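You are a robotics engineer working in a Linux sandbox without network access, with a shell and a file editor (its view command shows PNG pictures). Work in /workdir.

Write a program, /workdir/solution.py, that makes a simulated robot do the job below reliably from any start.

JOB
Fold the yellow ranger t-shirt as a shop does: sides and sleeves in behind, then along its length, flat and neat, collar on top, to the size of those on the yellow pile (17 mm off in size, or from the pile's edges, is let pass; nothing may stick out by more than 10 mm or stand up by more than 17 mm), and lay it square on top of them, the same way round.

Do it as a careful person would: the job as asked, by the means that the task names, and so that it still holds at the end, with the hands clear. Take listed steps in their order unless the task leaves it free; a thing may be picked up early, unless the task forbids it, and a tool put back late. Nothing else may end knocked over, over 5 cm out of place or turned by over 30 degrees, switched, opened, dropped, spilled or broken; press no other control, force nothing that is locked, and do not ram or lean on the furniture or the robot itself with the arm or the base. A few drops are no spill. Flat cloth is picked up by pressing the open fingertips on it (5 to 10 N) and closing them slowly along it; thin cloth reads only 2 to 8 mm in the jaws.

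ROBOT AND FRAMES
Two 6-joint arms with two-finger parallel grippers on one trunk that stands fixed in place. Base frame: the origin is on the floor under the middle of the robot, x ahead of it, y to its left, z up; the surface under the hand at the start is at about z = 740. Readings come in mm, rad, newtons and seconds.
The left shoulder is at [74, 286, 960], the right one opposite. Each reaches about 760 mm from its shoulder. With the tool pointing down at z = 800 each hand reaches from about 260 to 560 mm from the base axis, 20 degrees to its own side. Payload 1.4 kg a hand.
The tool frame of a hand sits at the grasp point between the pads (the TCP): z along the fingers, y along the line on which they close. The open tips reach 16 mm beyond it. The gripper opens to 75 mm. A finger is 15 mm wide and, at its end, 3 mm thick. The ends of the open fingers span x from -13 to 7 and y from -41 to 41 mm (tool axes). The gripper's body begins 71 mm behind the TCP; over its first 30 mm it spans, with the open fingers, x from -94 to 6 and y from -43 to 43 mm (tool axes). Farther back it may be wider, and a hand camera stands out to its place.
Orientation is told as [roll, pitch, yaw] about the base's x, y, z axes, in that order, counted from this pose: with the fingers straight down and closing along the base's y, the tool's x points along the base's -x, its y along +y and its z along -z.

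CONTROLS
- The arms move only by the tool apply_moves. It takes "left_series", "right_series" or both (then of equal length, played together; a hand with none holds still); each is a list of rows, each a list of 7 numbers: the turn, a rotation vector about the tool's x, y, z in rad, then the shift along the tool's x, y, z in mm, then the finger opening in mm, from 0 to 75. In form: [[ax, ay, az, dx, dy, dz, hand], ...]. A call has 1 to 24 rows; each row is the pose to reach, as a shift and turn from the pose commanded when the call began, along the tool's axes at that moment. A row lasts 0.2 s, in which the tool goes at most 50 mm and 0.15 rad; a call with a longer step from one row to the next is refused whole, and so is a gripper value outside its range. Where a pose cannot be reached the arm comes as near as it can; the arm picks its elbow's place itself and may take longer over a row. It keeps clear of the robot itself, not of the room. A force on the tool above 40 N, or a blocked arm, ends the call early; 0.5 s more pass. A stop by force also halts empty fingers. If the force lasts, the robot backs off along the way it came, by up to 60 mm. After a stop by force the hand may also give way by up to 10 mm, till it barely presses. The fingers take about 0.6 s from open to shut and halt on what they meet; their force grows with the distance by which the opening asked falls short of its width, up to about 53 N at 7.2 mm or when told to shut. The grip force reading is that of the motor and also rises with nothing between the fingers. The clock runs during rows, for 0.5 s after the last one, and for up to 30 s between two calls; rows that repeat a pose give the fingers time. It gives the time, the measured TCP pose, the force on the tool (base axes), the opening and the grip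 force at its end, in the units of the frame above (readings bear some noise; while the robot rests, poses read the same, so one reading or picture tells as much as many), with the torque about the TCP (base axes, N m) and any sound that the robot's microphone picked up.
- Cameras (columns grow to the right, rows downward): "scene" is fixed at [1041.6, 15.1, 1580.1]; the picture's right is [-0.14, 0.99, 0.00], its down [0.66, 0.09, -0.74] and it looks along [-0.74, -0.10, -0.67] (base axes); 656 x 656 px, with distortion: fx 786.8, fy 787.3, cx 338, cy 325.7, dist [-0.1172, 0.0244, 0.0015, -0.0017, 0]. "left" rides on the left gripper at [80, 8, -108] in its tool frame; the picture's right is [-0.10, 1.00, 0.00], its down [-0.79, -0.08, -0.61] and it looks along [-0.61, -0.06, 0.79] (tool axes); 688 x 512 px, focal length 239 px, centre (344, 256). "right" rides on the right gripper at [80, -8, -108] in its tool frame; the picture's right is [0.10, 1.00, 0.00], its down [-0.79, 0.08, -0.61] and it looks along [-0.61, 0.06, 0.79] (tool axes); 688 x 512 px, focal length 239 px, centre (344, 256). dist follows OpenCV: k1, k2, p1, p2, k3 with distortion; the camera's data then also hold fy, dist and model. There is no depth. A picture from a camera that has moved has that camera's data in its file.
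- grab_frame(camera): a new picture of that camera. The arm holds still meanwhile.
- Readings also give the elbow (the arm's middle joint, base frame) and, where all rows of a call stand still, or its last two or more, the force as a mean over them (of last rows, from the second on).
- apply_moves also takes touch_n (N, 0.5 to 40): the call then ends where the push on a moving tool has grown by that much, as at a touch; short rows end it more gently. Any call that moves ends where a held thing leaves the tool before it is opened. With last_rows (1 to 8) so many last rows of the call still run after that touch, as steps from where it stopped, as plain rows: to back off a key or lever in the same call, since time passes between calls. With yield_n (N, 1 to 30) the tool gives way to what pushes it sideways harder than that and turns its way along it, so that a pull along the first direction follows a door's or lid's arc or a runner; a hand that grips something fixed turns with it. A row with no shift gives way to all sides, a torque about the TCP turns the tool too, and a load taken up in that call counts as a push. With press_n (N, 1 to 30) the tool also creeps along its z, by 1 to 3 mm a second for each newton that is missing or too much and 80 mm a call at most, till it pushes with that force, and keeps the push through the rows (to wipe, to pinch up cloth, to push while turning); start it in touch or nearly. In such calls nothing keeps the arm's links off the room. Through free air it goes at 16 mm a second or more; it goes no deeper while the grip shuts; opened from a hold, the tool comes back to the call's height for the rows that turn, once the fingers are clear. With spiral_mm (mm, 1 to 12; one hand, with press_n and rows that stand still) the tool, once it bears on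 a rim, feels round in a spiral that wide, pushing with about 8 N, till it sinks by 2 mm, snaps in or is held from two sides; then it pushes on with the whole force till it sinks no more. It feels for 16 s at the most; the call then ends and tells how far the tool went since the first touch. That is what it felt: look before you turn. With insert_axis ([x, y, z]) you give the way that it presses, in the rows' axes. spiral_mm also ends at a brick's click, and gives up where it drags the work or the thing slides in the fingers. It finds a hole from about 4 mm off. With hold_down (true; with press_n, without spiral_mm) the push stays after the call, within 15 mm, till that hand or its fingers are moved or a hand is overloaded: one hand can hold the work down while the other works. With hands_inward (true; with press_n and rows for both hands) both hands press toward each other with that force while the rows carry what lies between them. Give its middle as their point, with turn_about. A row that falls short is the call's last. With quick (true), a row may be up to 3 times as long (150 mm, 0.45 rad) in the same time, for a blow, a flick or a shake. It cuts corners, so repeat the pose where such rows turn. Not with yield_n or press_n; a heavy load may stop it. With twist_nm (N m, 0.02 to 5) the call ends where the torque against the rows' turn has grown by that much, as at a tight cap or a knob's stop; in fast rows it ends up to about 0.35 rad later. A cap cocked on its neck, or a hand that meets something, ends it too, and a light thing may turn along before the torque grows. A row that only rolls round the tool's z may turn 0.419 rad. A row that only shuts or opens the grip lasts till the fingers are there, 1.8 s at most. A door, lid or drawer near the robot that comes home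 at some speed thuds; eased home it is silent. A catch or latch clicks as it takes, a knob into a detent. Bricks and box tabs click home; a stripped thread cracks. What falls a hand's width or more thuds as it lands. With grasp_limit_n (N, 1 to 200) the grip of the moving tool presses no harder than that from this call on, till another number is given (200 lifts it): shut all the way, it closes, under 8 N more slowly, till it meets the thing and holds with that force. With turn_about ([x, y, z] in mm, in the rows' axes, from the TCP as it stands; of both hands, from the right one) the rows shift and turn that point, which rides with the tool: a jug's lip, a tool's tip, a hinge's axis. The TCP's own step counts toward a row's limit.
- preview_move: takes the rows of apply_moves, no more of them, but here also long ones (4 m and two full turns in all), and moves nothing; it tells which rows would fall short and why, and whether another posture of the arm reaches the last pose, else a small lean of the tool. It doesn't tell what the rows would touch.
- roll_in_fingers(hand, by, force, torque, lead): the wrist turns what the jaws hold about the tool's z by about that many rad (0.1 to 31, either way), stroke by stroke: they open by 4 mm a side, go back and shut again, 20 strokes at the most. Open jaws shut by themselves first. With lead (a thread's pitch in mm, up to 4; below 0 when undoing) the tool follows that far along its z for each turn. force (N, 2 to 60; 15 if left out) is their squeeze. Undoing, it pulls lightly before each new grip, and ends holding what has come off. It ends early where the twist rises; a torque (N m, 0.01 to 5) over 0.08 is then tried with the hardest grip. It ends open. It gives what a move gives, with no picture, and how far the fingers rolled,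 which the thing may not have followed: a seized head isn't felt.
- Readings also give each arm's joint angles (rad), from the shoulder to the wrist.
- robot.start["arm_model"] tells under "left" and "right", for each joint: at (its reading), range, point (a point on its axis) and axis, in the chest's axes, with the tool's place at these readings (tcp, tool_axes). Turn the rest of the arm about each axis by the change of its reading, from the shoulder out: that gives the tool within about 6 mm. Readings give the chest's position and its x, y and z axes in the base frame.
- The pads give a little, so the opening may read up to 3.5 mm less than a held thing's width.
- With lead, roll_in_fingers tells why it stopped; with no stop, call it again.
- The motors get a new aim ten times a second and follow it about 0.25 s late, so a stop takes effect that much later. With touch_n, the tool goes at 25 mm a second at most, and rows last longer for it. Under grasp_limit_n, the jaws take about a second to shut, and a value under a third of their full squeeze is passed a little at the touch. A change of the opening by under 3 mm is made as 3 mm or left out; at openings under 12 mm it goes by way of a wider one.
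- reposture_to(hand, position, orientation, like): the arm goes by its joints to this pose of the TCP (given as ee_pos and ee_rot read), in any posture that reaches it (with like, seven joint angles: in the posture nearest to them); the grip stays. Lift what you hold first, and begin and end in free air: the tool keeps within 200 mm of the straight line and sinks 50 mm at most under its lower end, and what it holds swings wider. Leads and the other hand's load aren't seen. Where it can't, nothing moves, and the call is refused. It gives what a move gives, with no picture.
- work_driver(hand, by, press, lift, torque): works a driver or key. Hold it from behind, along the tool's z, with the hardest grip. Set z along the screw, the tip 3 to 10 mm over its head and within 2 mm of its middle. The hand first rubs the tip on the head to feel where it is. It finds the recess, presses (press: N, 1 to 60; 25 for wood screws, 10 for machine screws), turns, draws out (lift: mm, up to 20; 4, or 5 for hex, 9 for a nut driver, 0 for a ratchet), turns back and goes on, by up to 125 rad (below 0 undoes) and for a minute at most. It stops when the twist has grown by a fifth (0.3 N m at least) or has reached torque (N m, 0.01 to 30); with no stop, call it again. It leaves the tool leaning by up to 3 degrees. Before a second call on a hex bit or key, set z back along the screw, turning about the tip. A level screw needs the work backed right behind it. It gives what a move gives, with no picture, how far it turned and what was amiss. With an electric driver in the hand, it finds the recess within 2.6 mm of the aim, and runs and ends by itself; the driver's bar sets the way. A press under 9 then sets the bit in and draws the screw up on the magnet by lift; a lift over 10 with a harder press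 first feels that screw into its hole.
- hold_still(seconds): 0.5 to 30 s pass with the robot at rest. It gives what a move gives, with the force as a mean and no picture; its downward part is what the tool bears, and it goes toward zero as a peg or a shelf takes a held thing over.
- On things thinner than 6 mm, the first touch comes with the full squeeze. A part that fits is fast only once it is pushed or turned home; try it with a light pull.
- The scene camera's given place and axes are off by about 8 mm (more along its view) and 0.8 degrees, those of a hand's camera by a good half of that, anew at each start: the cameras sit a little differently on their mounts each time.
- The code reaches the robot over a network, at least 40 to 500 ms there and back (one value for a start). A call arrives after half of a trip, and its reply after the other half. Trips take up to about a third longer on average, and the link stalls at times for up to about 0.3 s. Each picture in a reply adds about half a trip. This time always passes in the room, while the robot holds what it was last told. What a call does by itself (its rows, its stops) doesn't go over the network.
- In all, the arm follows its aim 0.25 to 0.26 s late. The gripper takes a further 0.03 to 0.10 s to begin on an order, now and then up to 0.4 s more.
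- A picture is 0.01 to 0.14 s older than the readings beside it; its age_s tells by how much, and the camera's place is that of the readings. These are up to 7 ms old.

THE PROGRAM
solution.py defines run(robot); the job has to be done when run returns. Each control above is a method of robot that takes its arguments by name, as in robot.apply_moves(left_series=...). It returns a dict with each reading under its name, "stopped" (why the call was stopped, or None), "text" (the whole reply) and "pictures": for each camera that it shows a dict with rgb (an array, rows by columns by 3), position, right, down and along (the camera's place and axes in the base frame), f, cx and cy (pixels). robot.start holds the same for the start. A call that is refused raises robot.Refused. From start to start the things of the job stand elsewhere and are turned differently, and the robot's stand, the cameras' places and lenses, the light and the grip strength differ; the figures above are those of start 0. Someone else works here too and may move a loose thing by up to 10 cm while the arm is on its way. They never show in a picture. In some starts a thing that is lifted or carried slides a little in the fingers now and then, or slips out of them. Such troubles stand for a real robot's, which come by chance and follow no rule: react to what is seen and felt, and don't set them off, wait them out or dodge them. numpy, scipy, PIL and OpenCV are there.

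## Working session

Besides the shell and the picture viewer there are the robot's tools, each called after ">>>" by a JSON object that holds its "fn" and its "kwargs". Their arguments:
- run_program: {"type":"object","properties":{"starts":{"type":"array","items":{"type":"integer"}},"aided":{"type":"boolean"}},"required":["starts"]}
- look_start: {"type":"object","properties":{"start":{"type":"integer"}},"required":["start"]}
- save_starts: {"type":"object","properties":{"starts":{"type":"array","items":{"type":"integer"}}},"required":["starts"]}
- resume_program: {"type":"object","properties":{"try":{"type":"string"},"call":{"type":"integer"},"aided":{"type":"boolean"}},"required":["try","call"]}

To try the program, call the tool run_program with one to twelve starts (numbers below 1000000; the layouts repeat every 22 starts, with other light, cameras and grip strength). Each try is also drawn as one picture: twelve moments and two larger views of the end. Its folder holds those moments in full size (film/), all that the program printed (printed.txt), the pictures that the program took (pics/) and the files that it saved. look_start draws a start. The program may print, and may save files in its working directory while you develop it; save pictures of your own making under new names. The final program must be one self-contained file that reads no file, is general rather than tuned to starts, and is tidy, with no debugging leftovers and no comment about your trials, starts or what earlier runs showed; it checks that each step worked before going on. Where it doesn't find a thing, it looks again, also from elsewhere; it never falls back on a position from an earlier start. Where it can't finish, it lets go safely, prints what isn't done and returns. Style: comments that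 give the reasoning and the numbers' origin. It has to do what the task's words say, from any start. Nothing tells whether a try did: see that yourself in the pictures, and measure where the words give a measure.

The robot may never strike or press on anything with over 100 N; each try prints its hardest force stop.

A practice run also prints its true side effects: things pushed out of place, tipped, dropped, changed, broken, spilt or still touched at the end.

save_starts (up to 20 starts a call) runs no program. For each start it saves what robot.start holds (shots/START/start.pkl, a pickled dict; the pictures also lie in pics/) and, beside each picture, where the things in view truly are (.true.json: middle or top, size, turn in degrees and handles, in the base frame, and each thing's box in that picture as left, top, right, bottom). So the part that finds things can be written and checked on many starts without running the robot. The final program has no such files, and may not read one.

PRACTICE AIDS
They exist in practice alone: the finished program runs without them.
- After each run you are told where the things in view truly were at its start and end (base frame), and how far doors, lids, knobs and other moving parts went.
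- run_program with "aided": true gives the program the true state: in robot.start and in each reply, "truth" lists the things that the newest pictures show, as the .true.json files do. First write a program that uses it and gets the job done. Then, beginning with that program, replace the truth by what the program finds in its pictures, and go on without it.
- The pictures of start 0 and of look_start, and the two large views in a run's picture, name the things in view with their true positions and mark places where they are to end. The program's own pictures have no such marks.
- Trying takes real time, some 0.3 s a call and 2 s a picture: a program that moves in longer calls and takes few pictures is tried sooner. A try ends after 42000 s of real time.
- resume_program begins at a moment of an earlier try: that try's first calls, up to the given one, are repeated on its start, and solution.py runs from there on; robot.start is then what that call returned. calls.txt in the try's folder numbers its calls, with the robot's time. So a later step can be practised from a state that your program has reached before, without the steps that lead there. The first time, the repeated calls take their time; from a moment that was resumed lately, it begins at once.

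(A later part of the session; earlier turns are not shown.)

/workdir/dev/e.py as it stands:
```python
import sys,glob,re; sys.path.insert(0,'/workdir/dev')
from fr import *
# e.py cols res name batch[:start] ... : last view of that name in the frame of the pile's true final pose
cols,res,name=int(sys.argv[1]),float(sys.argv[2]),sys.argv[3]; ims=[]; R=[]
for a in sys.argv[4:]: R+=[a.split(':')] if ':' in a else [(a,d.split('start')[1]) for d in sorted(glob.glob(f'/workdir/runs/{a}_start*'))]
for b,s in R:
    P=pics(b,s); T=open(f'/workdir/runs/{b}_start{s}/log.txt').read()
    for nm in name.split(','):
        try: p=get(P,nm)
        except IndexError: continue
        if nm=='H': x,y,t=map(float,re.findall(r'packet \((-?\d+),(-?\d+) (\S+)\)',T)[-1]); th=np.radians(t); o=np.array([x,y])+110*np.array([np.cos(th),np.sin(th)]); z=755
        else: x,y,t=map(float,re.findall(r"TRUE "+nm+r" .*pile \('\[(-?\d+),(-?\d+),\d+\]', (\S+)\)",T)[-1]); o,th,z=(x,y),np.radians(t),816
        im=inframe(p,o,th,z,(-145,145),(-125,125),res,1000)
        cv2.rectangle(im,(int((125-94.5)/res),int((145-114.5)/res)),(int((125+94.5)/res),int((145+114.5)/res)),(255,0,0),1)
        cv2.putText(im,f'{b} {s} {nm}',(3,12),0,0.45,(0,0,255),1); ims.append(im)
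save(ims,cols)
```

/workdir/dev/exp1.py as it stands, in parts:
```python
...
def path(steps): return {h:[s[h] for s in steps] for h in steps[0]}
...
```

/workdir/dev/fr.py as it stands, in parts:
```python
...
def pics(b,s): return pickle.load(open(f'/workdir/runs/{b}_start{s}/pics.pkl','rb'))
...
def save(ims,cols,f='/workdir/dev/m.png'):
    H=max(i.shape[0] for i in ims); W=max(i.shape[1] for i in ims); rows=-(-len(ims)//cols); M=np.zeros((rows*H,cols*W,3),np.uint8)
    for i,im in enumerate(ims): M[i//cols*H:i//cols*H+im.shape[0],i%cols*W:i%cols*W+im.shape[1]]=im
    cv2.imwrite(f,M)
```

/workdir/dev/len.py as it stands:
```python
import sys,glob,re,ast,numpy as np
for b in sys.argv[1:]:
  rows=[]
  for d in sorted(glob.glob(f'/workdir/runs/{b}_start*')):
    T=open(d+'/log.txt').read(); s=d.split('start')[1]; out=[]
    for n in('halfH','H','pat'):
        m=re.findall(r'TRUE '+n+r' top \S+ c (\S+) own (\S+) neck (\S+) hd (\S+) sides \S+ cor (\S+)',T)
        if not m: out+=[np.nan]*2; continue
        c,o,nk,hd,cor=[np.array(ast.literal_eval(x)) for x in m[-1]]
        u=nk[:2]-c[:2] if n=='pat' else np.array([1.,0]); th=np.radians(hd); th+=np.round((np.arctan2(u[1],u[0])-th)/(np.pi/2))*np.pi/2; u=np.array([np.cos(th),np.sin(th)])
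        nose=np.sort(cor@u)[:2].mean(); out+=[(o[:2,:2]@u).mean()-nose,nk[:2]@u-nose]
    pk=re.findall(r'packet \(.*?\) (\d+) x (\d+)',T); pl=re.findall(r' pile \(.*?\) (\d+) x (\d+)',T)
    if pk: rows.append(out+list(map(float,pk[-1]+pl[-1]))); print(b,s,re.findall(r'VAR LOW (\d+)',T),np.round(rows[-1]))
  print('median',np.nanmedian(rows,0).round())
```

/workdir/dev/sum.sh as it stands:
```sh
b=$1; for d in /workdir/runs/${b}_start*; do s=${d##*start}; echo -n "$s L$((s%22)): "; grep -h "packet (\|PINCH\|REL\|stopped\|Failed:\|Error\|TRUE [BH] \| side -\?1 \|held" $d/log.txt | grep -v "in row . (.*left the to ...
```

```bash
cd /workdir; bash dev/sum.sh 046; python3 dev/len.py 046; python3 dev/te.py 046; python3 dev/e.py 6 0.9 pat 046
```

```text
5742 L0: s1;r3.1;l4.8;held 3.1 4.6;r3.1;l2.7;B772;l3.4;r3.1;pk -90];H775;r6.1;l5.2;held 5.0 5.2; REL nose [-7 -4] neck [210 12] turn 4.7 size 215 177 top 836.0;
5765 L1: s1;r4.3;l3.2;held 4.3 3.2;r2.9;l3.2;B763;l3.6;r3.6;pk -88];H774;r7.2;l6.5;held 6.1 6.8; REL nose [-9 -5] neck [192 3] turn 2.2 size 213 179 top 841.0;
5788 L2: s1;r3.8;l4.1;held 3.5 3.8;r2.2;l2.7;B767;l3.2;r4.3;pk -97];H778;r7.0;l6.8;held 6.8 7.0; REL nose [-6 -2] neck [211 8] turn 0.1 size 210 188 top 839.0;
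5813 L5: s-1;l3.7;r3.1;held 3.7 3.1;l2.8;r2.5;B766;l3.1;r3.7;pk -98];H773;r6.8;l6.5;held 6.5 6.5; REL nose [-3 5] neck [210 7] turn 1.3 size 209 185 top 838.0;
5837 L7: s1;r3.8;l3.1;held 3.6 3.1;r2.7;l2.8;B767;l1.7;r3.6;pk -96];H794;r6.9;l3.6;l5.0;l5.5;held 5.2 6.6; REL nose [3 -8] neck [150 -19] turn 2.8 size 191 175 top 856.0;
5864 L12: s-1;l3.6;r3.8;held 3.5 3.8;l2.9;r2.9;B768;l2.0;r4.2;pk -98];H775;r6.6;l7.2;held 7.0 6.5; REL nose [-2 4] neck [215 -7] turn -0.6 size 208 202 top 835.0;
5887 L13: s1;r3.6;l3.9;held 3.6 3.6;r2.2;l2.8;B767;l3.6;r4.5;pk -97];H785;r6.7;l6.4;held 6.2 6.4; REL nose [-5 8] neck [191 -16] turn -6.3 size 208 175 top 843.0;
5910 L14: s1;r3.9;l4.2;held 3.6 3.9;r2.4;l4.2;B766;l3.0;r3.0;pk -91];H778;r6.6;l6.0;held 5.7 6.6; REL nose [-4 -2] neck [207 -1] turn 0.4 size 211 176 top 837.0;
5933 L15: s1;r4.4;l3.5;held 4.2 3.3;r3.5;l3.3;B772;l2.4;r4.0;pk -89];H777;r6.8;l7.0;held 6.8 6.6; REL nose [-5 2] neck [203 11] turn 1.0 size 205 179 top 837.0;stopped the force on t;
5959 L19: s-1;l4.2;r3.8;held 3.8 3.5;l2.6;r2.2;r3.5;held 2.6 3.5;l1.6;r2.6;B790;l3.2;r3.8;pk -93];H795;r5.1;l7.0;held 7.0 5.1; REL nose [1 2] neck [212 -4] turn -0.4 size 201 184 top 854.0;
5982 L20: s1;r4.8;l3.8;held 4.5 3.8;r2.5;l3.0;B769;l3.5;r3.5;pk -93];H776;r6.0;l6.0;held 6.0 5.5; REL nose [4 -0] neck [219 -19] turn -1.4 size 213 185 top 834.0;
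6005 L21: s-1;l3.6;r3.2;held 3.2 3.2;l2.9;r4.0;B768;l3.2;r3.6;pk -93];H775;r6.5;l6.8;held 6.8 6.5; REL nose [3 6] neck [219 -11] turn -3.1 size 210 185 top 838.0;
046 5742 [] [217.  97. 172. 221. 176. 219. 220. 185. 224. 186.]
046 5765 [] [206.  93. 172. 228. 167. 204. 228. 185. 224. 203.]
046 5788 [] [210.  94. 173. 220. 176. 219. 224. 201. 224. 201.]
046 5813 [] [212.  97. 168. 217. 172. 215. 216. 195. 221. 199.]
046 5837 [] [244.  72. 198. 143. 202. 153. 202. 186. 211. 183.]
046 5864 [] [204.  90. 164. 215. 168. 217. 218. 201. 221. 203.]
046 5887 [] [197.  83. 167. 217. 168. 200. 227. 192. 212. 197.]
046 5910 [] [199.  89. 162. 214. 165. 214. 219. 193. 219. 190.]
046 5933 [] [203.  88. 172. 210. 177. 209. 217. 188. 219. 203.]
046 5959 [] [186.  87. 164. 209. 167. 212. 206. 191. 221. 192.]
046 5982 [] [205.  89. 169. 215. 171. 216. 218. 188. 223. 196.]
046 6005 [] [210.  95. 172. 211. 179. 219. 214. 196. 223. 195.]
median [206.  89. 170. 215. 172. 214. 218. 192. 221. 196.]
5742 s1 H ang [-1  1 -4  0] Hc [-6 -1] pile vis-true [ 1 -3] 1.8 end ang [5 5 3 5] c [[-125,85],[-114,-93],[86,103],[103,-74]]
5765 s1 H ang [-3  3  0  0] Hc [-4  1] pile vis-true [-6 -6] -0.7 end ang [1 4 1 1] c [[-123,86],[-119,-99],[92,91],[96,-83]]
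5813 s-1 H ang [2 2 0 4] Hc [1 5] pile vis-true [-8 -7] -1.7 end ang [ 2  2 -2  2] c [[-112,96],[-118,-89],[94,104],[100,-82]]
5837 s1 H ang [ 1 -2  3 -3] Hc [1 0] pile vis-true [-10  -5] -0.2 end ang [ 2  4  8 -1] c [[-120,81],[-96,-97],[86,88],[84,-85]]
5887 s1 H ang [-3  3 -2  4] Hc [-5 -4] pile vis-true [-4  0] 1.2 end ang [-9 -2 -4 -6] c [[-111,101],[-125,-85],[102,66],[85,-94]]
5910 s1 H ang [-6  4 -3  5] Hc [2 4] pile vis-true [-11  -8] -1.0 end ang [-3  3  0  2] c [[-117,92],[-118,-96],[94,81],[99,-84]]
5933 s1 H ang [-5  1 -2 -3] Hc [-5  0] pile vis-true [-4 -7] -0.2 end ang [1 2 0 2] c [[-117,93],[-117,-92],[84,96],[92,-84]]
5959 s-1 H ang [-1  2  0  3] Hc [-4 -2] pile vis-true [-6 -5] 0.6 end ang [-2  0 -1  2] c [[-110,98],[-114,-88],[87,91],[95,-90]]
5982 s1 H ang [-3  2  2  2] Hc [4 2] pile vis-true [-12  -9] -0.4 end ang [-2 -3 -1 -1] c [[-107,94],[-108,-92],[105,87],[103,-103]]
6005 s-1 H ang [-3  3  2  3] Hc [2 1] pile vis-true [-1 -6] 0.0 end ang [-4 -3 -2 -2] c [[-108,101],[-113,-85],[106,86],[99,-96]]
```

View /workdir/dev/m.png

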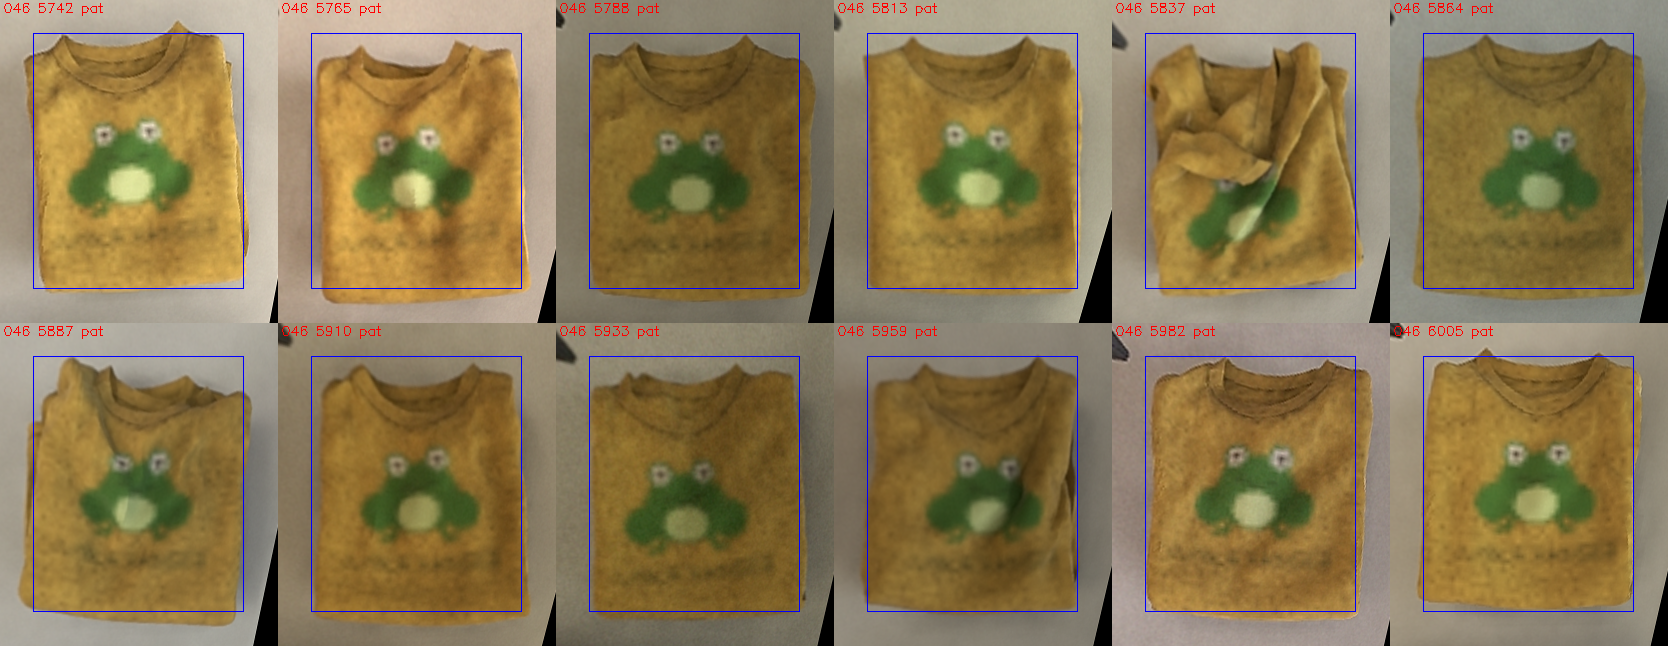

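```bash
cd /workdir; for s in 5837 5887 5959 5765; do echo == $s; sed -n '/STATE fold_in_half/,/STATE bring_pile_near/p' runs/046_start$s/log.txt | cut -c1-230 | grep -v "park\|TRUE"; done; grep -h "REL" runs/046_start*/log.txt | awk 'NR%2==0{print $NF}' | tr '\n' ' '; python3 dev/e.py 6 0.9 H 046
```

```text
== 5837
 95.4 w 783 STATE fold_in_half
 98.1 w 788 measure/jump | r 349,7,1028 e 2,2,-4 F -5,-8,-6 g 12.5  
100.6 w 790 measure_strip/measure | r 346,3,1023 e -1,-2,-9 F 0,-1,-1 g 75.0  
100.6 w 791 strip (689,30 180.4) 433 x 181 [(93, -94), (91, -91), (85, -83)]
102.4 w 792 bring/jump | r 266,-62,799 e 1,0,-4 F 2,3,-1 g 75.0  
103.8 w 793 bring/jump | l 266,116,801 e 2,2,-2 F 6,0,-2 g 13.2  
103.8 w 794 edge left 412.4765625 63.296132785346984
103.8 w 795 edge right 433.3486328125 69.31562013288229
105.2 w 799 fold_in_half/pinch | l 291,89,761 e 2,-2,5 F 0,2,4 g 40.0 | r 270,-41,759 e 2,1,3 F 2,0,3 g 40.0  
106.0 w 810 fold_in_half/pinch | l 289,90,748 e 2,-2,4 F 4,-1,1 g 40.0 | r 269,-42,748 e 2,1,2 F 1,0,2 g 40.0  
107.1 w 825 fold_in_half/pinch | l 290,91,744 e 4,-1,-1 F -2,0,8 g 40.0 | r 271,-43,744 e 3,0,-1 F -2,-2,8 g 40.0  
108.9 w 856 fold_in_half/pinch | l 313,83,744 e 6,-9,-1 F -5,0,10 g 1.8 | r 292,-36,744 e 5,7,-1 F -4,0,10 g 3.6  
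109.8 w 883 fold_in_half/pinch | l 304,83,762 e -5,6,-19 F 1,1,-4 g 1.7 | r 287,-39,760 e -2,-11,-22 F 1,-1,-5 g 3.6  
109.8 w 883 PINCH left op 40 gap 1.7
109.8 w 883 PINCH right op 40 gap 3.6
111.4 w 925 carry_out/fold_in_half | l 286,105,811 e 2,-4,-13 F 0,0,0 g 0.0 | r 270,-57,810 e 5,4,-14 F -1,0,1 g 3.6 stopped in row 3 (left hand): the held thing left the tool; the comman 
114.4 w 966 carry_out/fold_in_half | l 437,112,845 e -1,1,4 F -9,0,0 g 0.0 | r 415,-60,842 e -4,1,1 F -8,-3,0 g 3.6  
114.4 w 970 drawn [-5.395171546440566, -7.871056295209365] 136.63311392082497 [np.float64(53.62443378467983), np.float64(128.889827118249)]
117.0 w1005 carry_out/fold_in_half | l 552,96,768 e 3,-2,7 F -14,2,1 g 0.0 | r 567,-73,769 e -3,2,8 F -8,-2,1 g 3.6  
118.2 w1023 fold_in_half/release | l 571,93,772 e 7,-4,11 F -6,1,3 g 30.1 | r 576,-76,752 e -9,-1,-9 F 4,2,0 g 29.7  
119.8 w1040 fold_in_half/release | l 578,98,838 e 4,1,-3 F 12,-2,1 g 30.1 | r 595,-76,829 e -1,-1,-13 F -3,-1,-4 g 29.7  
119.8 w1040 STATE bring_pile_near
== 5887
113.4 w 877 STATE fold_in_half
116.8 w 879 measure/jump | r 345,9,1038 e -2,3,6 F -3,-3,-1 g 12.9  
118.4 w 880 measure_strip/measure | r 344,7,1034 e -2,1,2 F -2,-3,-2 g 74.5  
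118.4 w 882 strip (683,33 180.8) 433 x 183 [(92, -95), (95, -93), (87, -90)]
121.0 w 883 bring/jump | r 260,-64,801 e 1,0,-2 F 4,2,-1 g 74.5  
122.7 w 885 bring/jump | l 258,122,802 e 2,1,-1 F 6,0,-2 g 12.6  
122.7 w 886 edge left 414.046875 71.34796471431443
122.7 w 887 edge right 431.37890625 71.21691592755002
125.1 w 890 fold_in_half/pinch | l 282,97,761 e 3,-2,5 F 2,0,4 g 39.8 | r 266,-42,761 e 2,2,5 F 0,1,3 g 39.5  
126.2 w 899 fold_in_half/pinch | l 280,98,750 e 3,-2,5 F -1,0,3 g 39.8 | r 265,-43,749 e 2,3,4 F 0,-1,1 g 39.5  
127.6 w 918 fold_in_half/pinch | l 281,99,745 e 4,-1,0 F -1,2,9 g 39.8 | r 269,-41,745 e 6,5,0 F -2,-1,4 g 39.5  
130.1 w 963 fold_in_half/pinch | l 304,91,745 e 7,-9,0 F -4,0,8 g 3.6 | r 290,-36,745 e 8,10,0 F -4,-1,8 g 4.5  
131.3 w 985 fold_in_half/pinch | l 298,91,765 e -2,5,-15 F -1,1,-4 g 3.6 | r 283,-39,760 e -1,-8,-21 F 0,-2,-4 g 4.5  
131.3 w 985 PINCH left op 40 gap 3.6
131.3 w 985 PINCH right op 40 gap 4.5
135.7 w1047 carry_out/fold_in_half | l 429,112,845 e -1,-9,4 F -7,-3,-1 g 3.6 | r 419,-51,848 e 4,11,7 F -6,0,0 g 4.5  
135.7 w1057 drawn [-20.218702260330385, -21.38188655042122] 150.8002944053758 [np.float64(93.8653309832369), np.float64(96.48105780877141)]
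139.2 w1095 carry_out/fold_in_half | l 535,110,768 e 6,-11,7 F -4,-1,0 g 3.6 | r 550,-50,775 e 2,11,14 F -9,-1,2 g 4.5  
140.4 w1114 fold_in_half/release | l 547,116,766 e 4,-4,5 F -11,1,1 g 29.7 | r 566,-56,769 e 3,5,8 F 7,2,0 g 30.5  
142.1 w1136 fold_in_half/release | l 558,119,834 e 4,-1,-7 F 2,0,0 g 29.7 | r 579,-62,834 e 4,-1,-7 F 3,1,0 g 30.5  
142.1 w1136 STATE bring_pile_near
== 5959
160.0 w1411 STATE fold_in_half
163.1 w1415 measure/jump | r 348,2,1026 e 2,1,-8 F -1,-3,-5 g 12.8  
164.8 w1416 measure_strip/measure | r 348,1,1026 e 1,0,-7 F 2,-1,-2 g 74.9  
164.8 w1417 strip (680,28 -183.7) 426 x 189 [(98, -78), (95, -97), (91, -88)]
167.1 w1418 bring/jump | r 250,-39,800 e 1,0,-3 F 2,3,0 g 74.9  
168.6 w1419 bring/jump | l 265,148,799 e 4,1,-4 F 6,-1,-1 g 13.1  
168.6 w1420 edge left 426.951171875 71.8564940154393
168.6 w1421 edge right 413.3466796875 68.55876380048042
170.7 w1428 fold_in_half/pinch | l 275,126,757 e 5,-1,1 F 0,1,3 g 40.3 | r 275,-16,757 e 1,-2,1 F -3,-3,3 g 39.7  
171.6 w1441 fold_in_half/pinch | l 270,127,745 e 4,0,-1 F 2,1,4 g 40.3 | r 275,-13,749 e 1,0,2 F -1,-2,4 g 39.7  
172.9 w1457 fold_in_half/pinch | l 271,128,743 e 5,0,-4 F -4,3,13 g 40.3 | r 280,-9,748 e 6,4,1 F -1,0,7 g 39.7  
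174.8 w1484 fold_in_half/pinch | l 293,121,743 e 7,-6,-3 F -6,2,11 g 3.2 | r 305,-3,748 e 10,11,1 F -5,-3,8 g 3.8  
175.9 w1499 fold_in_half/pinch | l 285,119,765 e -3,8,-17 F 1,0,-4 g 3.2 | r 296,-10,759 e -1,-10,-23 F 0,1,-3 g 3.8  
175.9 w1499 PINCH left op 40 gap 3.2
175.9 w1499 PINCH right op 40 gap 3.8
180.3 w1567 carry_out/fold_in_half | l 421,130,843 e 0,-7,2 F -7,-2,-1 g 3.2 | r 429,-37,848 e 6,7,7 F -7,0,-1 g 3.8  
180.3 w1578 drawn [-22.956808329878275, -14.033390032903055] 148.49509918139066 [np.float64(78.1905466405776), np.float64(102.56818723084274)]
183.1 w1619 carry_out/fold_in_half | l 552,114,768 e 5,-7,7 F -11,1,1 g 3.2 | r 529,-50,772 e 6,8,11 F -11,-2,0 g 3.8  
184.4 w1639 fold_in_half/release | l 572,114,773 e 9,-5,12 F -16,2,2 g 30.4 | r 543,-54,772 e 6,5,11 F 2,2,-1 g 30.1  
186.1 w1663 fold_in_half/release | l 572,119,834 e -1,1,-7 F -10,1,-2 g 30.4 | r 553,-62,832 e 5,-3,-9 F 9,3,-1 g 30.1  
186.1 w1663 STATE bring_pile_near
== 5765
111.5 w 995 STATE fold_in_half
114.3 w 997 measure/jump | r 348,10,1040 e 1,4,7 F -2,-3,-1 g 13.0  
115.6 w 998 measure_strip/measure | r 347,8,1038 e 0,2,5 F -1,-2,-1 g 74.9  
115.6 w 999 strip (694,50 183.7) 435 x 179 [(90, -94), (90, -90), (85, -87)]
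117.5 w1000 bring/jump | r 276,-66,801 e 1,0,-2 F 4,3,-1 g 74.9  
118.9 w1002 bring/jump | l 267,114,802 e 3,0,-1 F 6,-1,-1 g 13.0  
118.9 w1003 edge left 422.5029296875 70.93508657748413
118.9 w1003 edge right 427.849609375 69.33956176703168
120.2 w1007 fold_in_half/pinch | l 282,92,759 e 3,-2,3 F 1,1,4 g 40.0 | r 284,-45,760 e 1,1,4 F 1,0,4 g 40.0  
121.0 w1017 fold_in_half/pinch | l 279,94,748 e 2,-2,3 F 0,1,3 g 40.0 | r 282,-46,748 e -1,1,3 F 0,1,4 g 40.0  
122.1 w1031 fold_in_half/pinch | l 281,94,745 e 3,-2,0 F -3,2,12 g 40.0 | r 283,-47,745 e 0,1,0 F -1,-2,9 g 40.0  
123.9 w1055 fold_in_half/pinch | l 305,89,746 e 8,-9,1 F -4,0,10 g 4.0 | r 305,-39,745 e 2,7,0 F -6,-2,7 g 3.6  
124.9 w1068 fold_in_half/pinch | l 297,89,763 e -4,6,-18 F 1,1,-4 g 3.6 | r 297,-41,761 e -7,-9,-20 F 2,1,-4 g 3.6  
124.9 w1068 PINCH left op 40 gap 3.6
124.9 w1068 PINCH right op 40 gap 3.6
129.1 w1128 carry_out/fold_in_half | l 429,115,847 e 1,-9,6 F 0,-2,0 g 3.6 | r 433,-49,847 e -2,8,6 F -8,-1,0 g 3.6  
129.1 w1133 drawn [-29.09101896099841, -24.23359783785771] 156.66230839942807 [np.float64(95.92165836302728), np.float64(85.2301899102608)]
131.4 w1159 carry_out/fold_in_half | l 541,124,769 e 3,-10,8 F -6,-1,1 g 3.6 | r 554,-37,771 e -1,8,10 F 4,2,0 g 3.6  
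132.6 w1176 fold_in_half/release | l 555,130,768 e 2,-5,7 F -11,0,0 g 29.5 | r 573,-41,771 e 3,3,10 F -8,-2,1 g 29.9  
134.0 w1187 fold_in_half/release | l 564,134,833 e 0,-1,-8 F 8,-1,-1 g 29.5 | r 582,-45,833 e 1,-1,-8 F 6,2,-3 g 29.9  
134.0 w1187 STATE bring_pile_near
835.0 838.0 832.0 831.0 843.0 832.0 841.0 836.0 833.0 849.0 831.0 830.0 
```

View /workdir/dev/m.png

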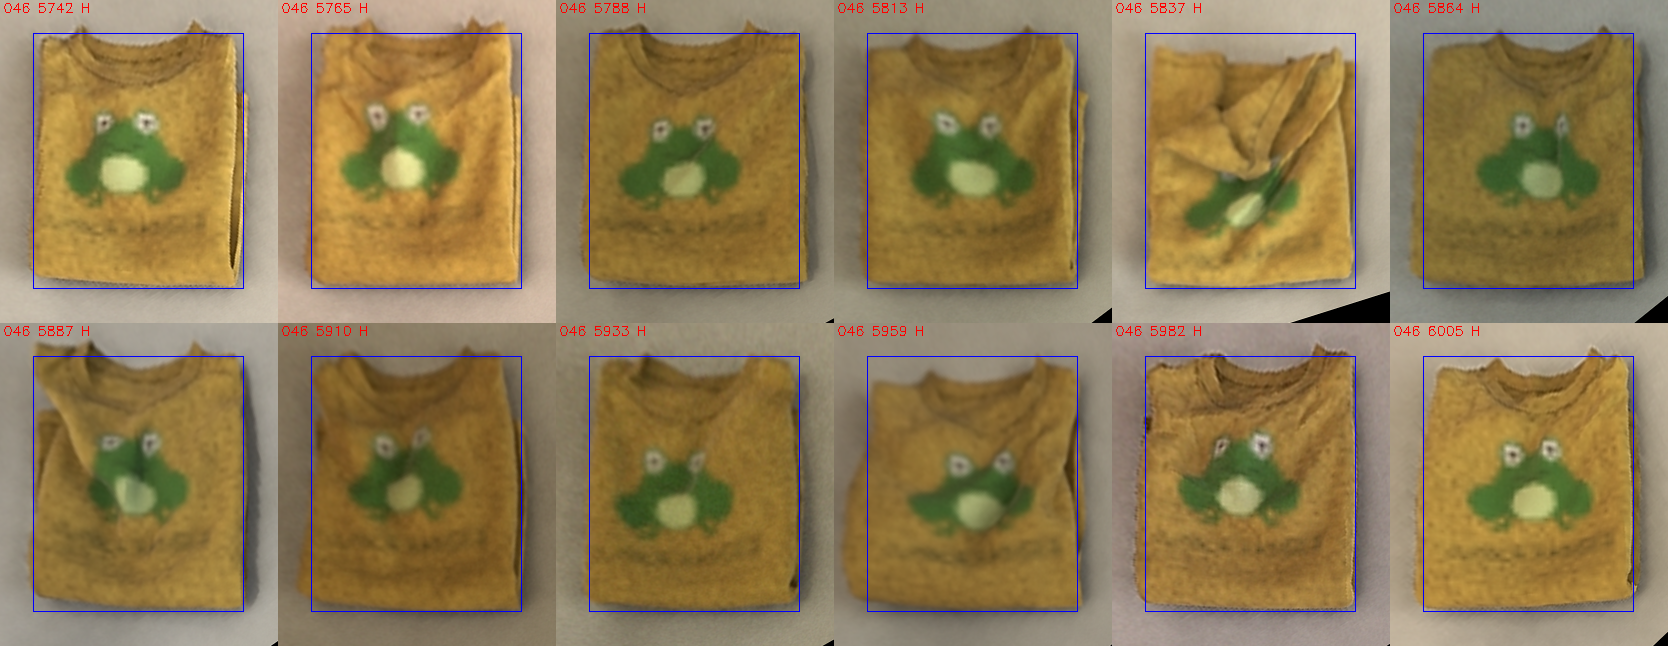

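```bash
cd /workdir; cat dev/sv.py; grep -h "after S\|edge\|PINCH\|TRUE [SBR] " runs/046_start5959/log.txt runs/046_start5887/log.txt | cut -c1-170; python3 dev/sv.py 4 S,B,R 046:5959 046:5887 046:5837 046:5765
```

```text
import sys,glob,re; sys.path.insert(0,'/workdir/dev')
from fr import *
# sv.py names batch:start...: S, B views in the fitted shirt frame
H=np.array([(0, 0), (0, 166.4), (264, 167), (248, 204), (342, 264), (399, 166),(438, 66), (450, 55), (441, 39), (436, 14), (435, 0)],float)
ims=[]; R=[]; res=2.0
for a in sys.argv[3:]: R+=[a.split(':')] if ':' in a else [(a,d.split('start')[1]) for d in sorted(glob.glob(f'/workdir/runs/{a}_start*'))]
for b,s in R:
    P=pics(b,s); T=open(f'/workdir/runs/{b}_start{s}/log.txt').read(); sd=int(re.search(r' side (-?1)',T)[1])
    for nm in sys.argv[2].split(','):
        try: p=get(P,nm)
        except IndexError: continue
        if nm=='S':
            m=re.findall(r'after S \((\S+),(\S+) (\S+)\) seen (.{4})',T)[-1]; x,y,t=map(float,m[:3]); br=(-130,280) if sd>0 else (-280,130); lab=m[3]
        else: x,y,t=map(float,re.findall(r'strip \((\S+),(\S+) (\S+)\)',T)[nm=='R']); br=(-130,130); lab=''
        im=inframe(p,(x,y),np.radians(t),746,(-40,470),br,res,1000)
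        if nm=='S': cv2.polylines(im,[np.c_[(br[1]-sd*H[:,1])/res,(470-H[:,0])/res].astype(np.int32)],False,(255,0,0),1)
        if sd<0: im=im[:,::-1].copy()
        cv2.putText(im,f'{s} {lab} {sd}' if nm=='S' else nm,(3,12),0,0.45,(0,0,255),1); ims.append(im)
n=len(sys.argv[2].split(','))
out=[]; 
if n>1:
    i=0
    while i<len(ims):
        j=i+1
        while j<len(ims) and ims[j].shape[1]<200 and j-i<n: j+=1
        out.append(np.hstack(ims[i:j])); i=j
else: out=ims
save(out,int(sys.argv[1]))
 39.2 w 169 PINCH left op 46 gap 4.2
 55.0 w 419 PINCH right op 46 gap 3.8
 72.2 w 603 TRUE S top 769.0 c [465,-11,745] own [[295,183,742],[484,223,755],[446,-119,756],[298,-152,741]] neck [538,-192,742] hd 5.8 sides [283,427,260,350] cor [[312,
 72.2 w 603 after S (442,230 -74.2) seen 0.39473684210526316 first [102.  77.] tip [316. 244.] OUT 28
 82.2 w 686 edge left 77.46624794035228
 89.1 w 742 PINCH left op 38 gap 2.6
 89.1 w 746 edge right 90.0058896671884
 96.3 w 834 PINCH right op 38 gap 2.2
104.0 w 922 PINCH right op 41 gap 3.5
120.4 w1053 TRUE S top 775.0 c [452,-45,746] own [[292,135,750],[482,191,745],[447,-144,750],[279,-176,743]] neck [533,-220,742] hd 6.2 sides [333,411,254,311] cor [[279,
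120.4 w1053 after S (454,209 -77.7) seen 0.35526315789473684 first [93. 83.] tip [328. 253.] OUT 31
123.8 w1056 edge left 9.154252037258326
130.5 w1110 PINCH left op 40 gap 1.6
130.5 w1115 edge right 7.403046371944556
137.2 w1220 PINCH right op 40 gap 2.6
147.4 w1289 TRUE B top 790.0 c [478,-37,750] own [[421,153,747],[477,193,745],[443,-144,749],[537,-96,763]] neck [529,-221,742] hd 10.8 sides [171,413,173,403] cor [[441,
164.8 w1417 TRUE R top 788.0 c [448,48,749] own [[650,54,747],[673,-8,745],[351,111,750],[372,7,762]] neck [252,49,742] hd -4.2 sides [416,173,412,169] cor [[674,-67],[67
168.6 w1420 edge left 426.951171875 71.8564940154393
168.6 w1421 edge right 413.3466796875 68.55876380048042
175.9 w1499 PINCH left op 40 gap 3.2
175.9 w1499 PINCH right op 40 gap 3.8
223.3 w1801 PINCH right op 55 gap 5.1
236.1 w2139 PINCH left op 55 gap 7.0
 40.1 w 163 PINCH right op 46 gap 3.6
 52.5 w 329 PINCH left op 46 gap 3.9
 70.9 w 520 TRUE S top 761.0 c [468,25,744] own [[484,-215,749],[293,-170,742],[286,183,743],[458,139,747]] neck [544,209,742] hd -3.7 sides [264,431,315,352] cor [[549,-
 70.9 w 520 after S (455,-208 76.6) seen 0.5377574370709383 first [92. 84.] tip [334. 255.] OUT 8
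 74.5 w 523 edge right 3.538553692294865
 82.3 w 581 PINCH right op 40 gap 2.2
 82.3 w 585 edge left 11.63908183105577
 89.5 w 668 PINCH left op 40 gap 2.8
100.7 w 753 TRUE B top 767.0 c [491,13,747] own [[479,-221,749],[407,-189,767],[561,103,756],[452,133,745]] neck [537,206,742] hd -9.4 sides [187,436,141,421] cor [[543,-
118.4 w 882 TRUE R top 765.0 c [449,28,746] own [[680,65,748],[665,-4,765],[344,76,756],[339,-36,745]] neck [249,30,742] hd 3.1 sides [421,185,439,144] cor [[254,-57],[67
122.7 w 886 edge left 414.046875 71.34796471431443
122.7 w 887 edge right 431.37890625 71.21691592755002
131.3 w 985 PINCH left op 40 gap 3.6
131.3 w 985 PINCH right op 40 gap 4.5
174.9 w1242 PINCH right op 55 gap 6.7
188.5 w1504 PINCH left op 55 gap 6.4
```

View /workdir/dev/m.png

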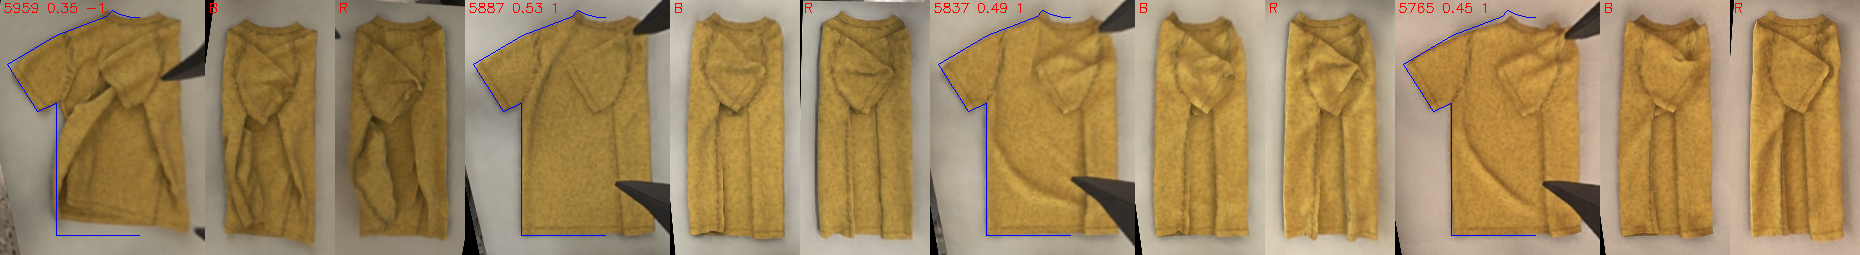

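```bash
cd /workdir; for b in 043 044 045 046; do for d in runs/${b}_start*; do s=${d##*start}; echo -n "$b $s L$((s%22)) s$(grep -o ' side -\?1' $d/log.txt | head -1 | cut -c7-) "; grep -h "after S" $d/log.txt | sed -E 's/.*after S (\([^)]*\)).*first (\[[^]]*\]).*tip (\[[^]]*\])(.*)/\1 \2\4/' | tr '\n' ';'; grep -h "TRUE [SB] " $d/log.txt | sed -E 's/.*TRUE (.) top ([0-9]+).*/\1\2/' | tr '\n' ' '; echo; done; done
cat > /tmp/h.py <<'E'
import sys; sys.path.insert(0,'/workdir/dev')
from fr import *
ims=[]
for b,s in (('046','5959'),('046','5813'),('046','6005')):
    P=pics(b,s)
    for n,c,p in P:
        if n=='hangS': im=np.ascontiguousarray(p['rgb'][60:460,100:560,::-1]); cv2.putText(im,s,(3,15),0,0.6,(0,0,255),1); ims.append(im)
P=pics('046','5959')
for n,c,p in P:
    if n=='S': ims.append(cv2.resize(p['rgb'][...,::-1],(460,342)))
save(ims,3)
E
python3 /tmp/h.py
```

```text
043 5346 L0 s1 (482,-209 82.9) [73. 87.];S768 B773 
043 5369 L1 s1 (458,-213 78.1) [92. 87.];S762 B776 
043 5393 L3 s-1 (457,308 -79.1) [97. 83.];S764 B764 
043 5416 L4 s1 (456,-204 77.1) [87. 85.];S764 B772 
043 5440 L6 s-1 (460,226 -78.4) [94. 83.];S763 B768 
043 5465 L9 s-1 (457,233 -78.4) [95. 80.];S762 B768 
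043 5489 L11 s1 (447,-166 75.2) [93. 83.];S760 B773 
043 5514 L14 s1 (461,-113 79.0) [92. 89.];S769 B768 
043 5537 L15 s1 (464,-208 78.5) [85. 85.];S779 
043 5561 L17 s1 (449,-207 76.3) [98. 82.];S762 B764 
043 5585 L19 s-1 (450,235 -77.7) [99. 86.];S764 B765 
043 5609 L21 s-1 (444,272 -76.6) [102.  83.];S765 B766 
044 5610 L0 s1 (472,-204 80.8) [84. 88.] OUT 9;S765 B768 
044 5615 L5 s-1 (453,226 -77.4) [94. 83.] OUT 12;S761 B764 
044 5622 L12 s-1 (445,237 -76.5) [95. 76.] OUT 13;S762 B767 
044 5625 L15 s1 (460,-196 77.2) [84. 86.] OUT 16;S774 B771 
044 5641 L9 s-1 (458,227 -79.5) [95. 82.] OUT 9;S761 B764 
044 5651 L19 s-1 (448,234 -78.5) [101.  88.] OUT 33;(445,207 -79.1) [102.  91.] OUT 8;S768 S763 B768 
044 5652 L20 s1 (459,-217 78.3) [83. 87.] OUT 12;S768 B776 
044 5653 L21 s-1 (451,267 -76.6) [94. 83.] OUT 8;S766 B766 
044 5655 L1 s1 (460,-208 78.9) [92. 93.] OUT 10;(445,-202 77.3) [95. 88.] OUT 68;(437,-194 76.0) [106.  93.] OUT 52;S767 S784 S775 
044 5657 L3 s-1 (458,311 -78.0) [92. 82.] OUT 11;(456,303 -78.6) [98. 88.] OUT 9;S761 S763 B765 
044 5661 L7 s1 (462,-208 78.1) [93. 86.] OUT 10;(446,-207 77.9) [95. 92.] OUT 11;S774 S765 B764 
044 5668 L14 s1 (449,-115 76.4) [91. 85.] OUT 11;(443,-113 76.5) [97. 91.] OUT 8;S762 S760 B764 
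045 5678 L2 s1 (450,-205 75.6) [92. 86.] OUT 9;S766 B767 
045 5679 L3 s-1 (458,307 -78.7) [95. 83.] OUT 11;S760 B768 
045 5682 L6 s-1 (455,228 -77.7) [89. 86.] OUT 10;S760 B764 
045 5687 L11 s1 (454,-169 78.0) [93. 89.] OUT 11;S763 B775 
045 5702 L4 s1 (463,-207 79.2) [86. 87.] OUT 11;S764 B777 
045 5707 L9 s-1 (452,231 -78.2) [95. 89.] OUT 12;S764 B764 
045 5708 L10 s-1 (447,225 -76.3) [98. 82.] OUT 8;S762 B768 
045 5714 L16 s1 (498,-230 84.1) [59. 71.] OUT 44;(462,-190 79.9) [71. 80.] OUT 17;S770 S764 B770 
045 5728 L8 s1 (454,-207 76.9) [88. 83.] OUT 9;S761 B763 
045 5733 L13 s1 (452,-207 75.5) [88. 83.] OUT 10;S766 B766 
045 5737 L17 s-1 (455,226 -76.7) [94. 77.] OUT 9;S762 B773 
045 5738 L18 s1 (454,-210 77.2) [92. 85.] OUT 11;S759 B781 
046 5742 L0 s1 (473,-210 82.1) [84. 86.] OUT 10;S765 B772 
046 5765 L1 s1 (464,-205 78.1) [89. 86.] OUT 15;S766 B763 
046 5788 L2 s1 (447,-205 75.3) [94. 84.] OUT 9;S760 B767 
046 5813 L5 s-1 (451,224 -77.8) [95. 84.] OUT 10;S763 B766 
046 5837 L7 s1 (463,-210 78.9) [94. 91.] OUT 12;S768 B767 
046 5864 L12 s-1 (452,231 -78.5) [94. 83.] OUT 9;S762 B768 
046 5887 L13 s1 (455,-208 76.6) [92. 84.] OUT 8;S761 B767 
046 5910 L14 s1 (452,-107 77.0) [95. 90.] OUT 18;S764 B766 
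046 5933 L15 s1 (472,-200 78.9) [84. 85.] OUT 15;S770 B772 
046 5959 L19 s-1 (442,230 -74.2) [102.  77.] OUT 28;(454,209 -77.7) [93. 83.] OUT 31;S769 S775 B790 
046 5982 L20 s1 (460,-211 78.0) [87. 90.] OUT 12;S769 B769 
046 6005 L21 s-1 (455,269 -77.6) [94. 84.] OUT 15;S762 B768 
```

View /workdir/dev/m.png

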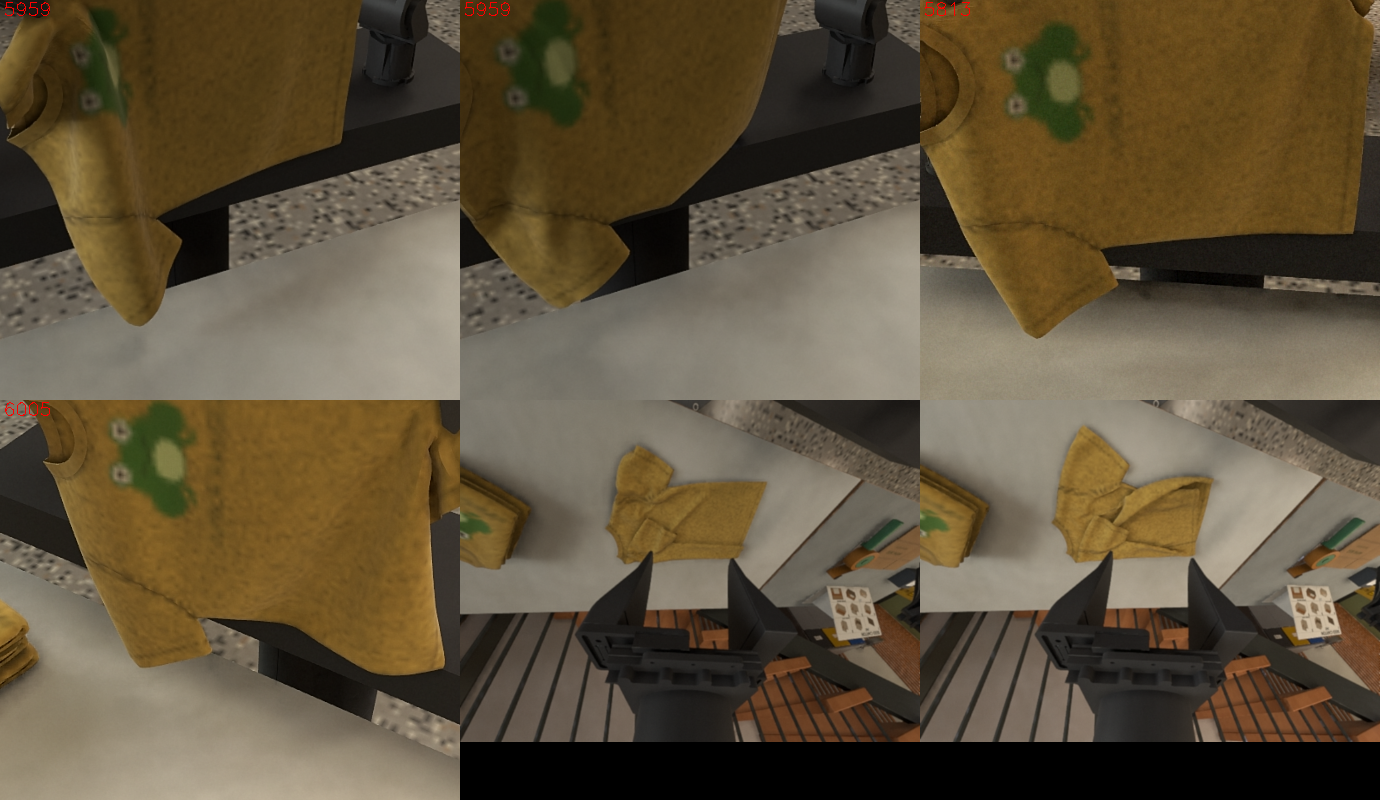

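```bash
cd /workdir; for b in 044 045 046; do for d in runs/${b}_start*; do s=${d##*start}; echo "L$((s%22)) $s $(grep ' side -\?1' $d/log.txt | head -1 | sed -E 's/.*side//; s/array//g; s/[][()]//g; s/\.//g; s/ +/ /g') OUT $(grep -o 'OUT [0-9]*' $d/log.txt | cut -c5- | tr '\n' ' ')"; done; done | sort -V; sed -n '/STATE turn_over/,/STATE fold_second/p' runs/046_start5959/log.txt | cut -c1-200 | grep -v "park\|TRUE\|pinch |"
```

```text
L0 5610  1 60, 100, 6, -20, -2, 380, 100, 6, 32, 3 OUT 9 
L0 5742  1 60, 100, 6, -20, -2, 380, 100, 6, 32, 3 OUT 10 
L1 5655  1 40, 100, 12, 0, 0, 380, 100, 12, 31, 7 OUT 10 68 52 
L1 5765  1 40, 100, 12, 0, 0, 380, 100, 12, 31, 7 OUT 15 
L2 5678  1 50, 100, -6, -20, 2, 380, 100, -6, 20, -2 OUT 9 
L2 5788  1 50, 100, -6, -20, 2, 380, 100, -6, 20, -2 OUT 9 
L3 5657  -1 40, -100, -8, -16, 2, 380, -100, -8, 20, -3 OUT 11 9 
L3 5679  -1 40, -100, -8, -16, 2, 380, -100, -8, 20, -3 OUT 11 
L4 5702  1 50, 100, 1, -20, -0, 380, 100, 1, 28, 1 OUT 11 
L5 5615  -1 40, -100, -12, -16, 3, 380, -100, -12, 16, -3 OUT 12 
L5 5813  -1 40, -100, -12, -16, 3, 380, -100, -12, 16, -3 OUT 10 
L6 5682  -1 40, -100, 2, -20, -1, 380, -100, 2, 12, 0 OUT 10 
L7 5661  1 40, 100, 15, 0, 0, 365, 100, 15, 31, 8 OUT 10 11 
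L7 5837  1 40, 100, 15, 0, 0, 365, 100, 15, 31, 8 OUT 12 
L8 5728  1 40, 100, 7, 0, 0, 380, 100, 7, 24, 3 OUT 9 
L9 5641  -1 40, -100, -17, -4, 1, 380, -100, -17, 23, -7 OUT 9 
L9 5707  -1 40, -100, -16, -4, 1, 380, -100, -16, 23, -7 OUT 12 
L10 5708  -1 40, -100, -10, 20, -3, 380, -100, -10, 28, -5 OUT 8 
L11 5687  1 40, 100, 16, 8, 2, 380, 100, 16, 27, 8 OUT 11 
L12 5622  -1 40, -100, -3, -16, 1, 380, -100, -3, 32, -2 OUT 13 
L12 5864  -1 40, -100, -4, -16, 1, 380, -100, -4, 32, -2 OUT 9 
L13 5733  1 40, 100, 11, 0, 0, 380, 100, 11, 24, 5 OUT 10 
L13 5887  1 40, 100, 11, 0, 0, 380, 100, 11, 24, 5 OUT 8 
L14 5668  1 40, 100, 11, 16, 3, 380, 100, 11, 31, 6 OUT 11 8 
L14 5910  1 40, 100, 11, 16, 3, 380, 100, 11, 31, 6 OUT 18 
L15 5625  1 70, 100, 3, -20, -1, 365, 100, 3, 32, 2 OUT 16 
L15 5933  1 70, 100, 3, -20, -1, 365, 100, 3, 32, 2 OUT 15 
L16 5714  1 60, 100, 40, 12, 10, 380, 100, 10, 20, 4 OUT 44 17 
L17 5737  -1 40, -100, -4, -12, 1, 380, -100, -4, 24, -2 OUT 9 
L18 5738  1 40, 100, 16, -15, -4, 380, 100, 16, 12, 3 OUT 11 
L19 5651  -1 40, -100, -5, 8, -1, 350, -100, -5, 32, -3 OUT 33 8 
L19 5959  -1 40, -100, -5, 8, -1, 350, -100, -5, 32, -3 OUT 28 31 
L20 5652  1 40, 100, 25, -7, -3, 380, 100, 25, 33, 15 OUT 12 
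L20 5982  1 40, 100, 25, -7, -3, 380, 100, 25, 33, 15 OUT 12 
L21 5653  -1 60, -100, 3, -20, -1, 380, -100, 3, 24, 1 OUT 8 
L21 6005  -1 60, -100, 3, -20, -1, 380, -100, 3, 24, 1 OUT 15 
 22.9 w  25 STATE turn_over
 22.9 w  25 side -1 [(array([  40., -100.]), array([-5.,  8., -1.])), (array([ 350., -100.]), array([-5., 32., -3.]))]
 27.0 w  27 approach_shirt/jump | l 344,-142,808 e -2,-4,5 F -8,12,-1 g 74.9  
 27.0 w  29 THERE 854 0.9918032786885246
 39.2 w 169 PINCH left op 46 gap 4.2
 41.1 w 201 carry_out/turn_over | l 349,-141,746 e 0,-4,-12 F 4,-4,-1 g 3.8  
 42.7 w 229 turn_over/jump | r 649,-157,803 e -6,5,0 F -4,-1,1 g 74.9  
 55.0 w 419 PINCH right op 46 gap 3.8
 60.2 w 492 turn_over/lay_face_down | l 172,124,1099 e 1,-6,-9 F 1,-2,3 g 3.8 | r 221,-180,1086 e -4,2,-22 F 1,2,3 g 3.5  
 60.2 w 492 held 3.8 3.5
 65.0 w 561 turn_over/lay_face_down | l 535,192,741 e 0,-2,-5 F -11,4,3 g 3.8 | r 584,-114,745 e -6,4,-1 F -15,-5,7 g 3.5  
 66.1 w 578 lay_face_down/release | l 547,195,740 e -2,-1,-6 F -10,2,1 g 28.2 | r 601,-110,747 e -3,5,-2 F -10,-3,4 g 28.2  
 67.7 w 598 lay_face_down/release | l 546,200,801 e -9,3,-25 F -2,0,-4 g 28.2 | r 596,-111,798 e -13,3,-31 F -2,-1,-3 g 27.8  
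 70.7 w 601 measure_turned/jump | r 320,-86,1044 e 2,0,0 F 3,2,3 g 27.8  
 72.2 w 602 turn_over/measure_turned | r 318,-87,1044 e 0,-1,0 F 1,-1,0 g 74.2  
 72.2 w 603 after S (442,230 -74.2) seen 0.39473684210526316 first [102.  77.] tip [316. 244.] OUT 28
 74.0 w 604 bring/jump | r 598,-119,805 e -2,1,2 F -11,-3,-1 g 74.2  
 75.5 w 605 bring/jump | l 530,211,794 e -3,-3,-9 F -8,2,-1 g 28.2  
 76.6 w 608 lay_again/touch_down | l 535,213,761 e 3,-1,5 F 0,0,1 g 13.1 | r 602,-117,761 e 1,3,5 F -15,-4,1 g 12.8  
 78.1 w 621 lay_again/touch_down | l 536,212,738 e 4,-2,14 F 1,-2,6 g 13.1 | r 606,-116,746 e 5,4,22 F 0,-1,4 g 12.8  
 79.0 w 635 lay_again/touch_down | l 536,213,738 e 4,-1,10 F 1,-2,5 g 13.1 | r 605,-116,747 e 5,4,11 F -4,-1,2 g 12.8  
 80.8 w 664 turn_over/lay_again | l 456,188,739 e 25,2,11 F 1,2,7 g 12.8 | r 517,-141,744 e 18,8,9 F 10,3,3 g 12.8  
 82.2 w 684 turn_over/lay_again | l 438,193,792 e -3,5,-11 F 0,1,-2 g 13.1 | r 506,-144,790 e -3,1,-13 F -8,-2,-1 g 12.8  
 82.2 w 686 edge left 77.46624794035228
 89.1 w 742 PINCH left op 38 gap 2.6
 89.1 w 746 edge right 90.0058896671884
 96.3 w 834 PINCH right op 38 gap 2.2
 97.6 w 848 lay_again/pinch_up | r 507,-146,751 e 0,2,-2 F 6,2,0 g 38.1  
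104.0 w 922 PINCH right op 41 gap 3.5
108.3 w 974 lay_again/lay_face_down | l 175,127,1112 e 4,-2,4 F 1,-1,3 g 2.6 | r 229,-214,1117 e -2,-3,9 F 1,3,2 g 3.5  
108.3 w 974 held 2.6 3.5
113.2 w1028 lay_again/lay_face_down | l 535,193,750 e 0,-1,4 F -11,4,1 g 2.6 | r 591,-149,757 e -4,-2,11 F -14,-3,1 g 3.5  
114.3 w1042 lay_face_down/release | l 549,195,752 e 0,-2,6 F -8,1,0 g 27.8 | r 608,-145,761 e 0,0,13 F -9,-2,2 g 27.5  
115.8 w1050 lay_face_down/release | l 550,199,814 e -4,1,-12 F 2,0,-2 g 27.8 | r 608,-145,819 e -6,-1,-9 F 7,2,-2 g 27.5  
118.8 w1052 measure_turned/jump | r 322,-86,1044 e 4,1,0 F 3,2,3 g 27.5  
120.4 w1052 turn_over/measure_turned | r 322,-87,1044 e 4,0,-1 F 3,0,1 g 74.6  
120.4 w1053 after S (454,209 -77.7) seen 0.35526315789473684 first [93. 83.] tip [328. 253.] OUT 31
120.4 w1053 STATE fold_second_side
```

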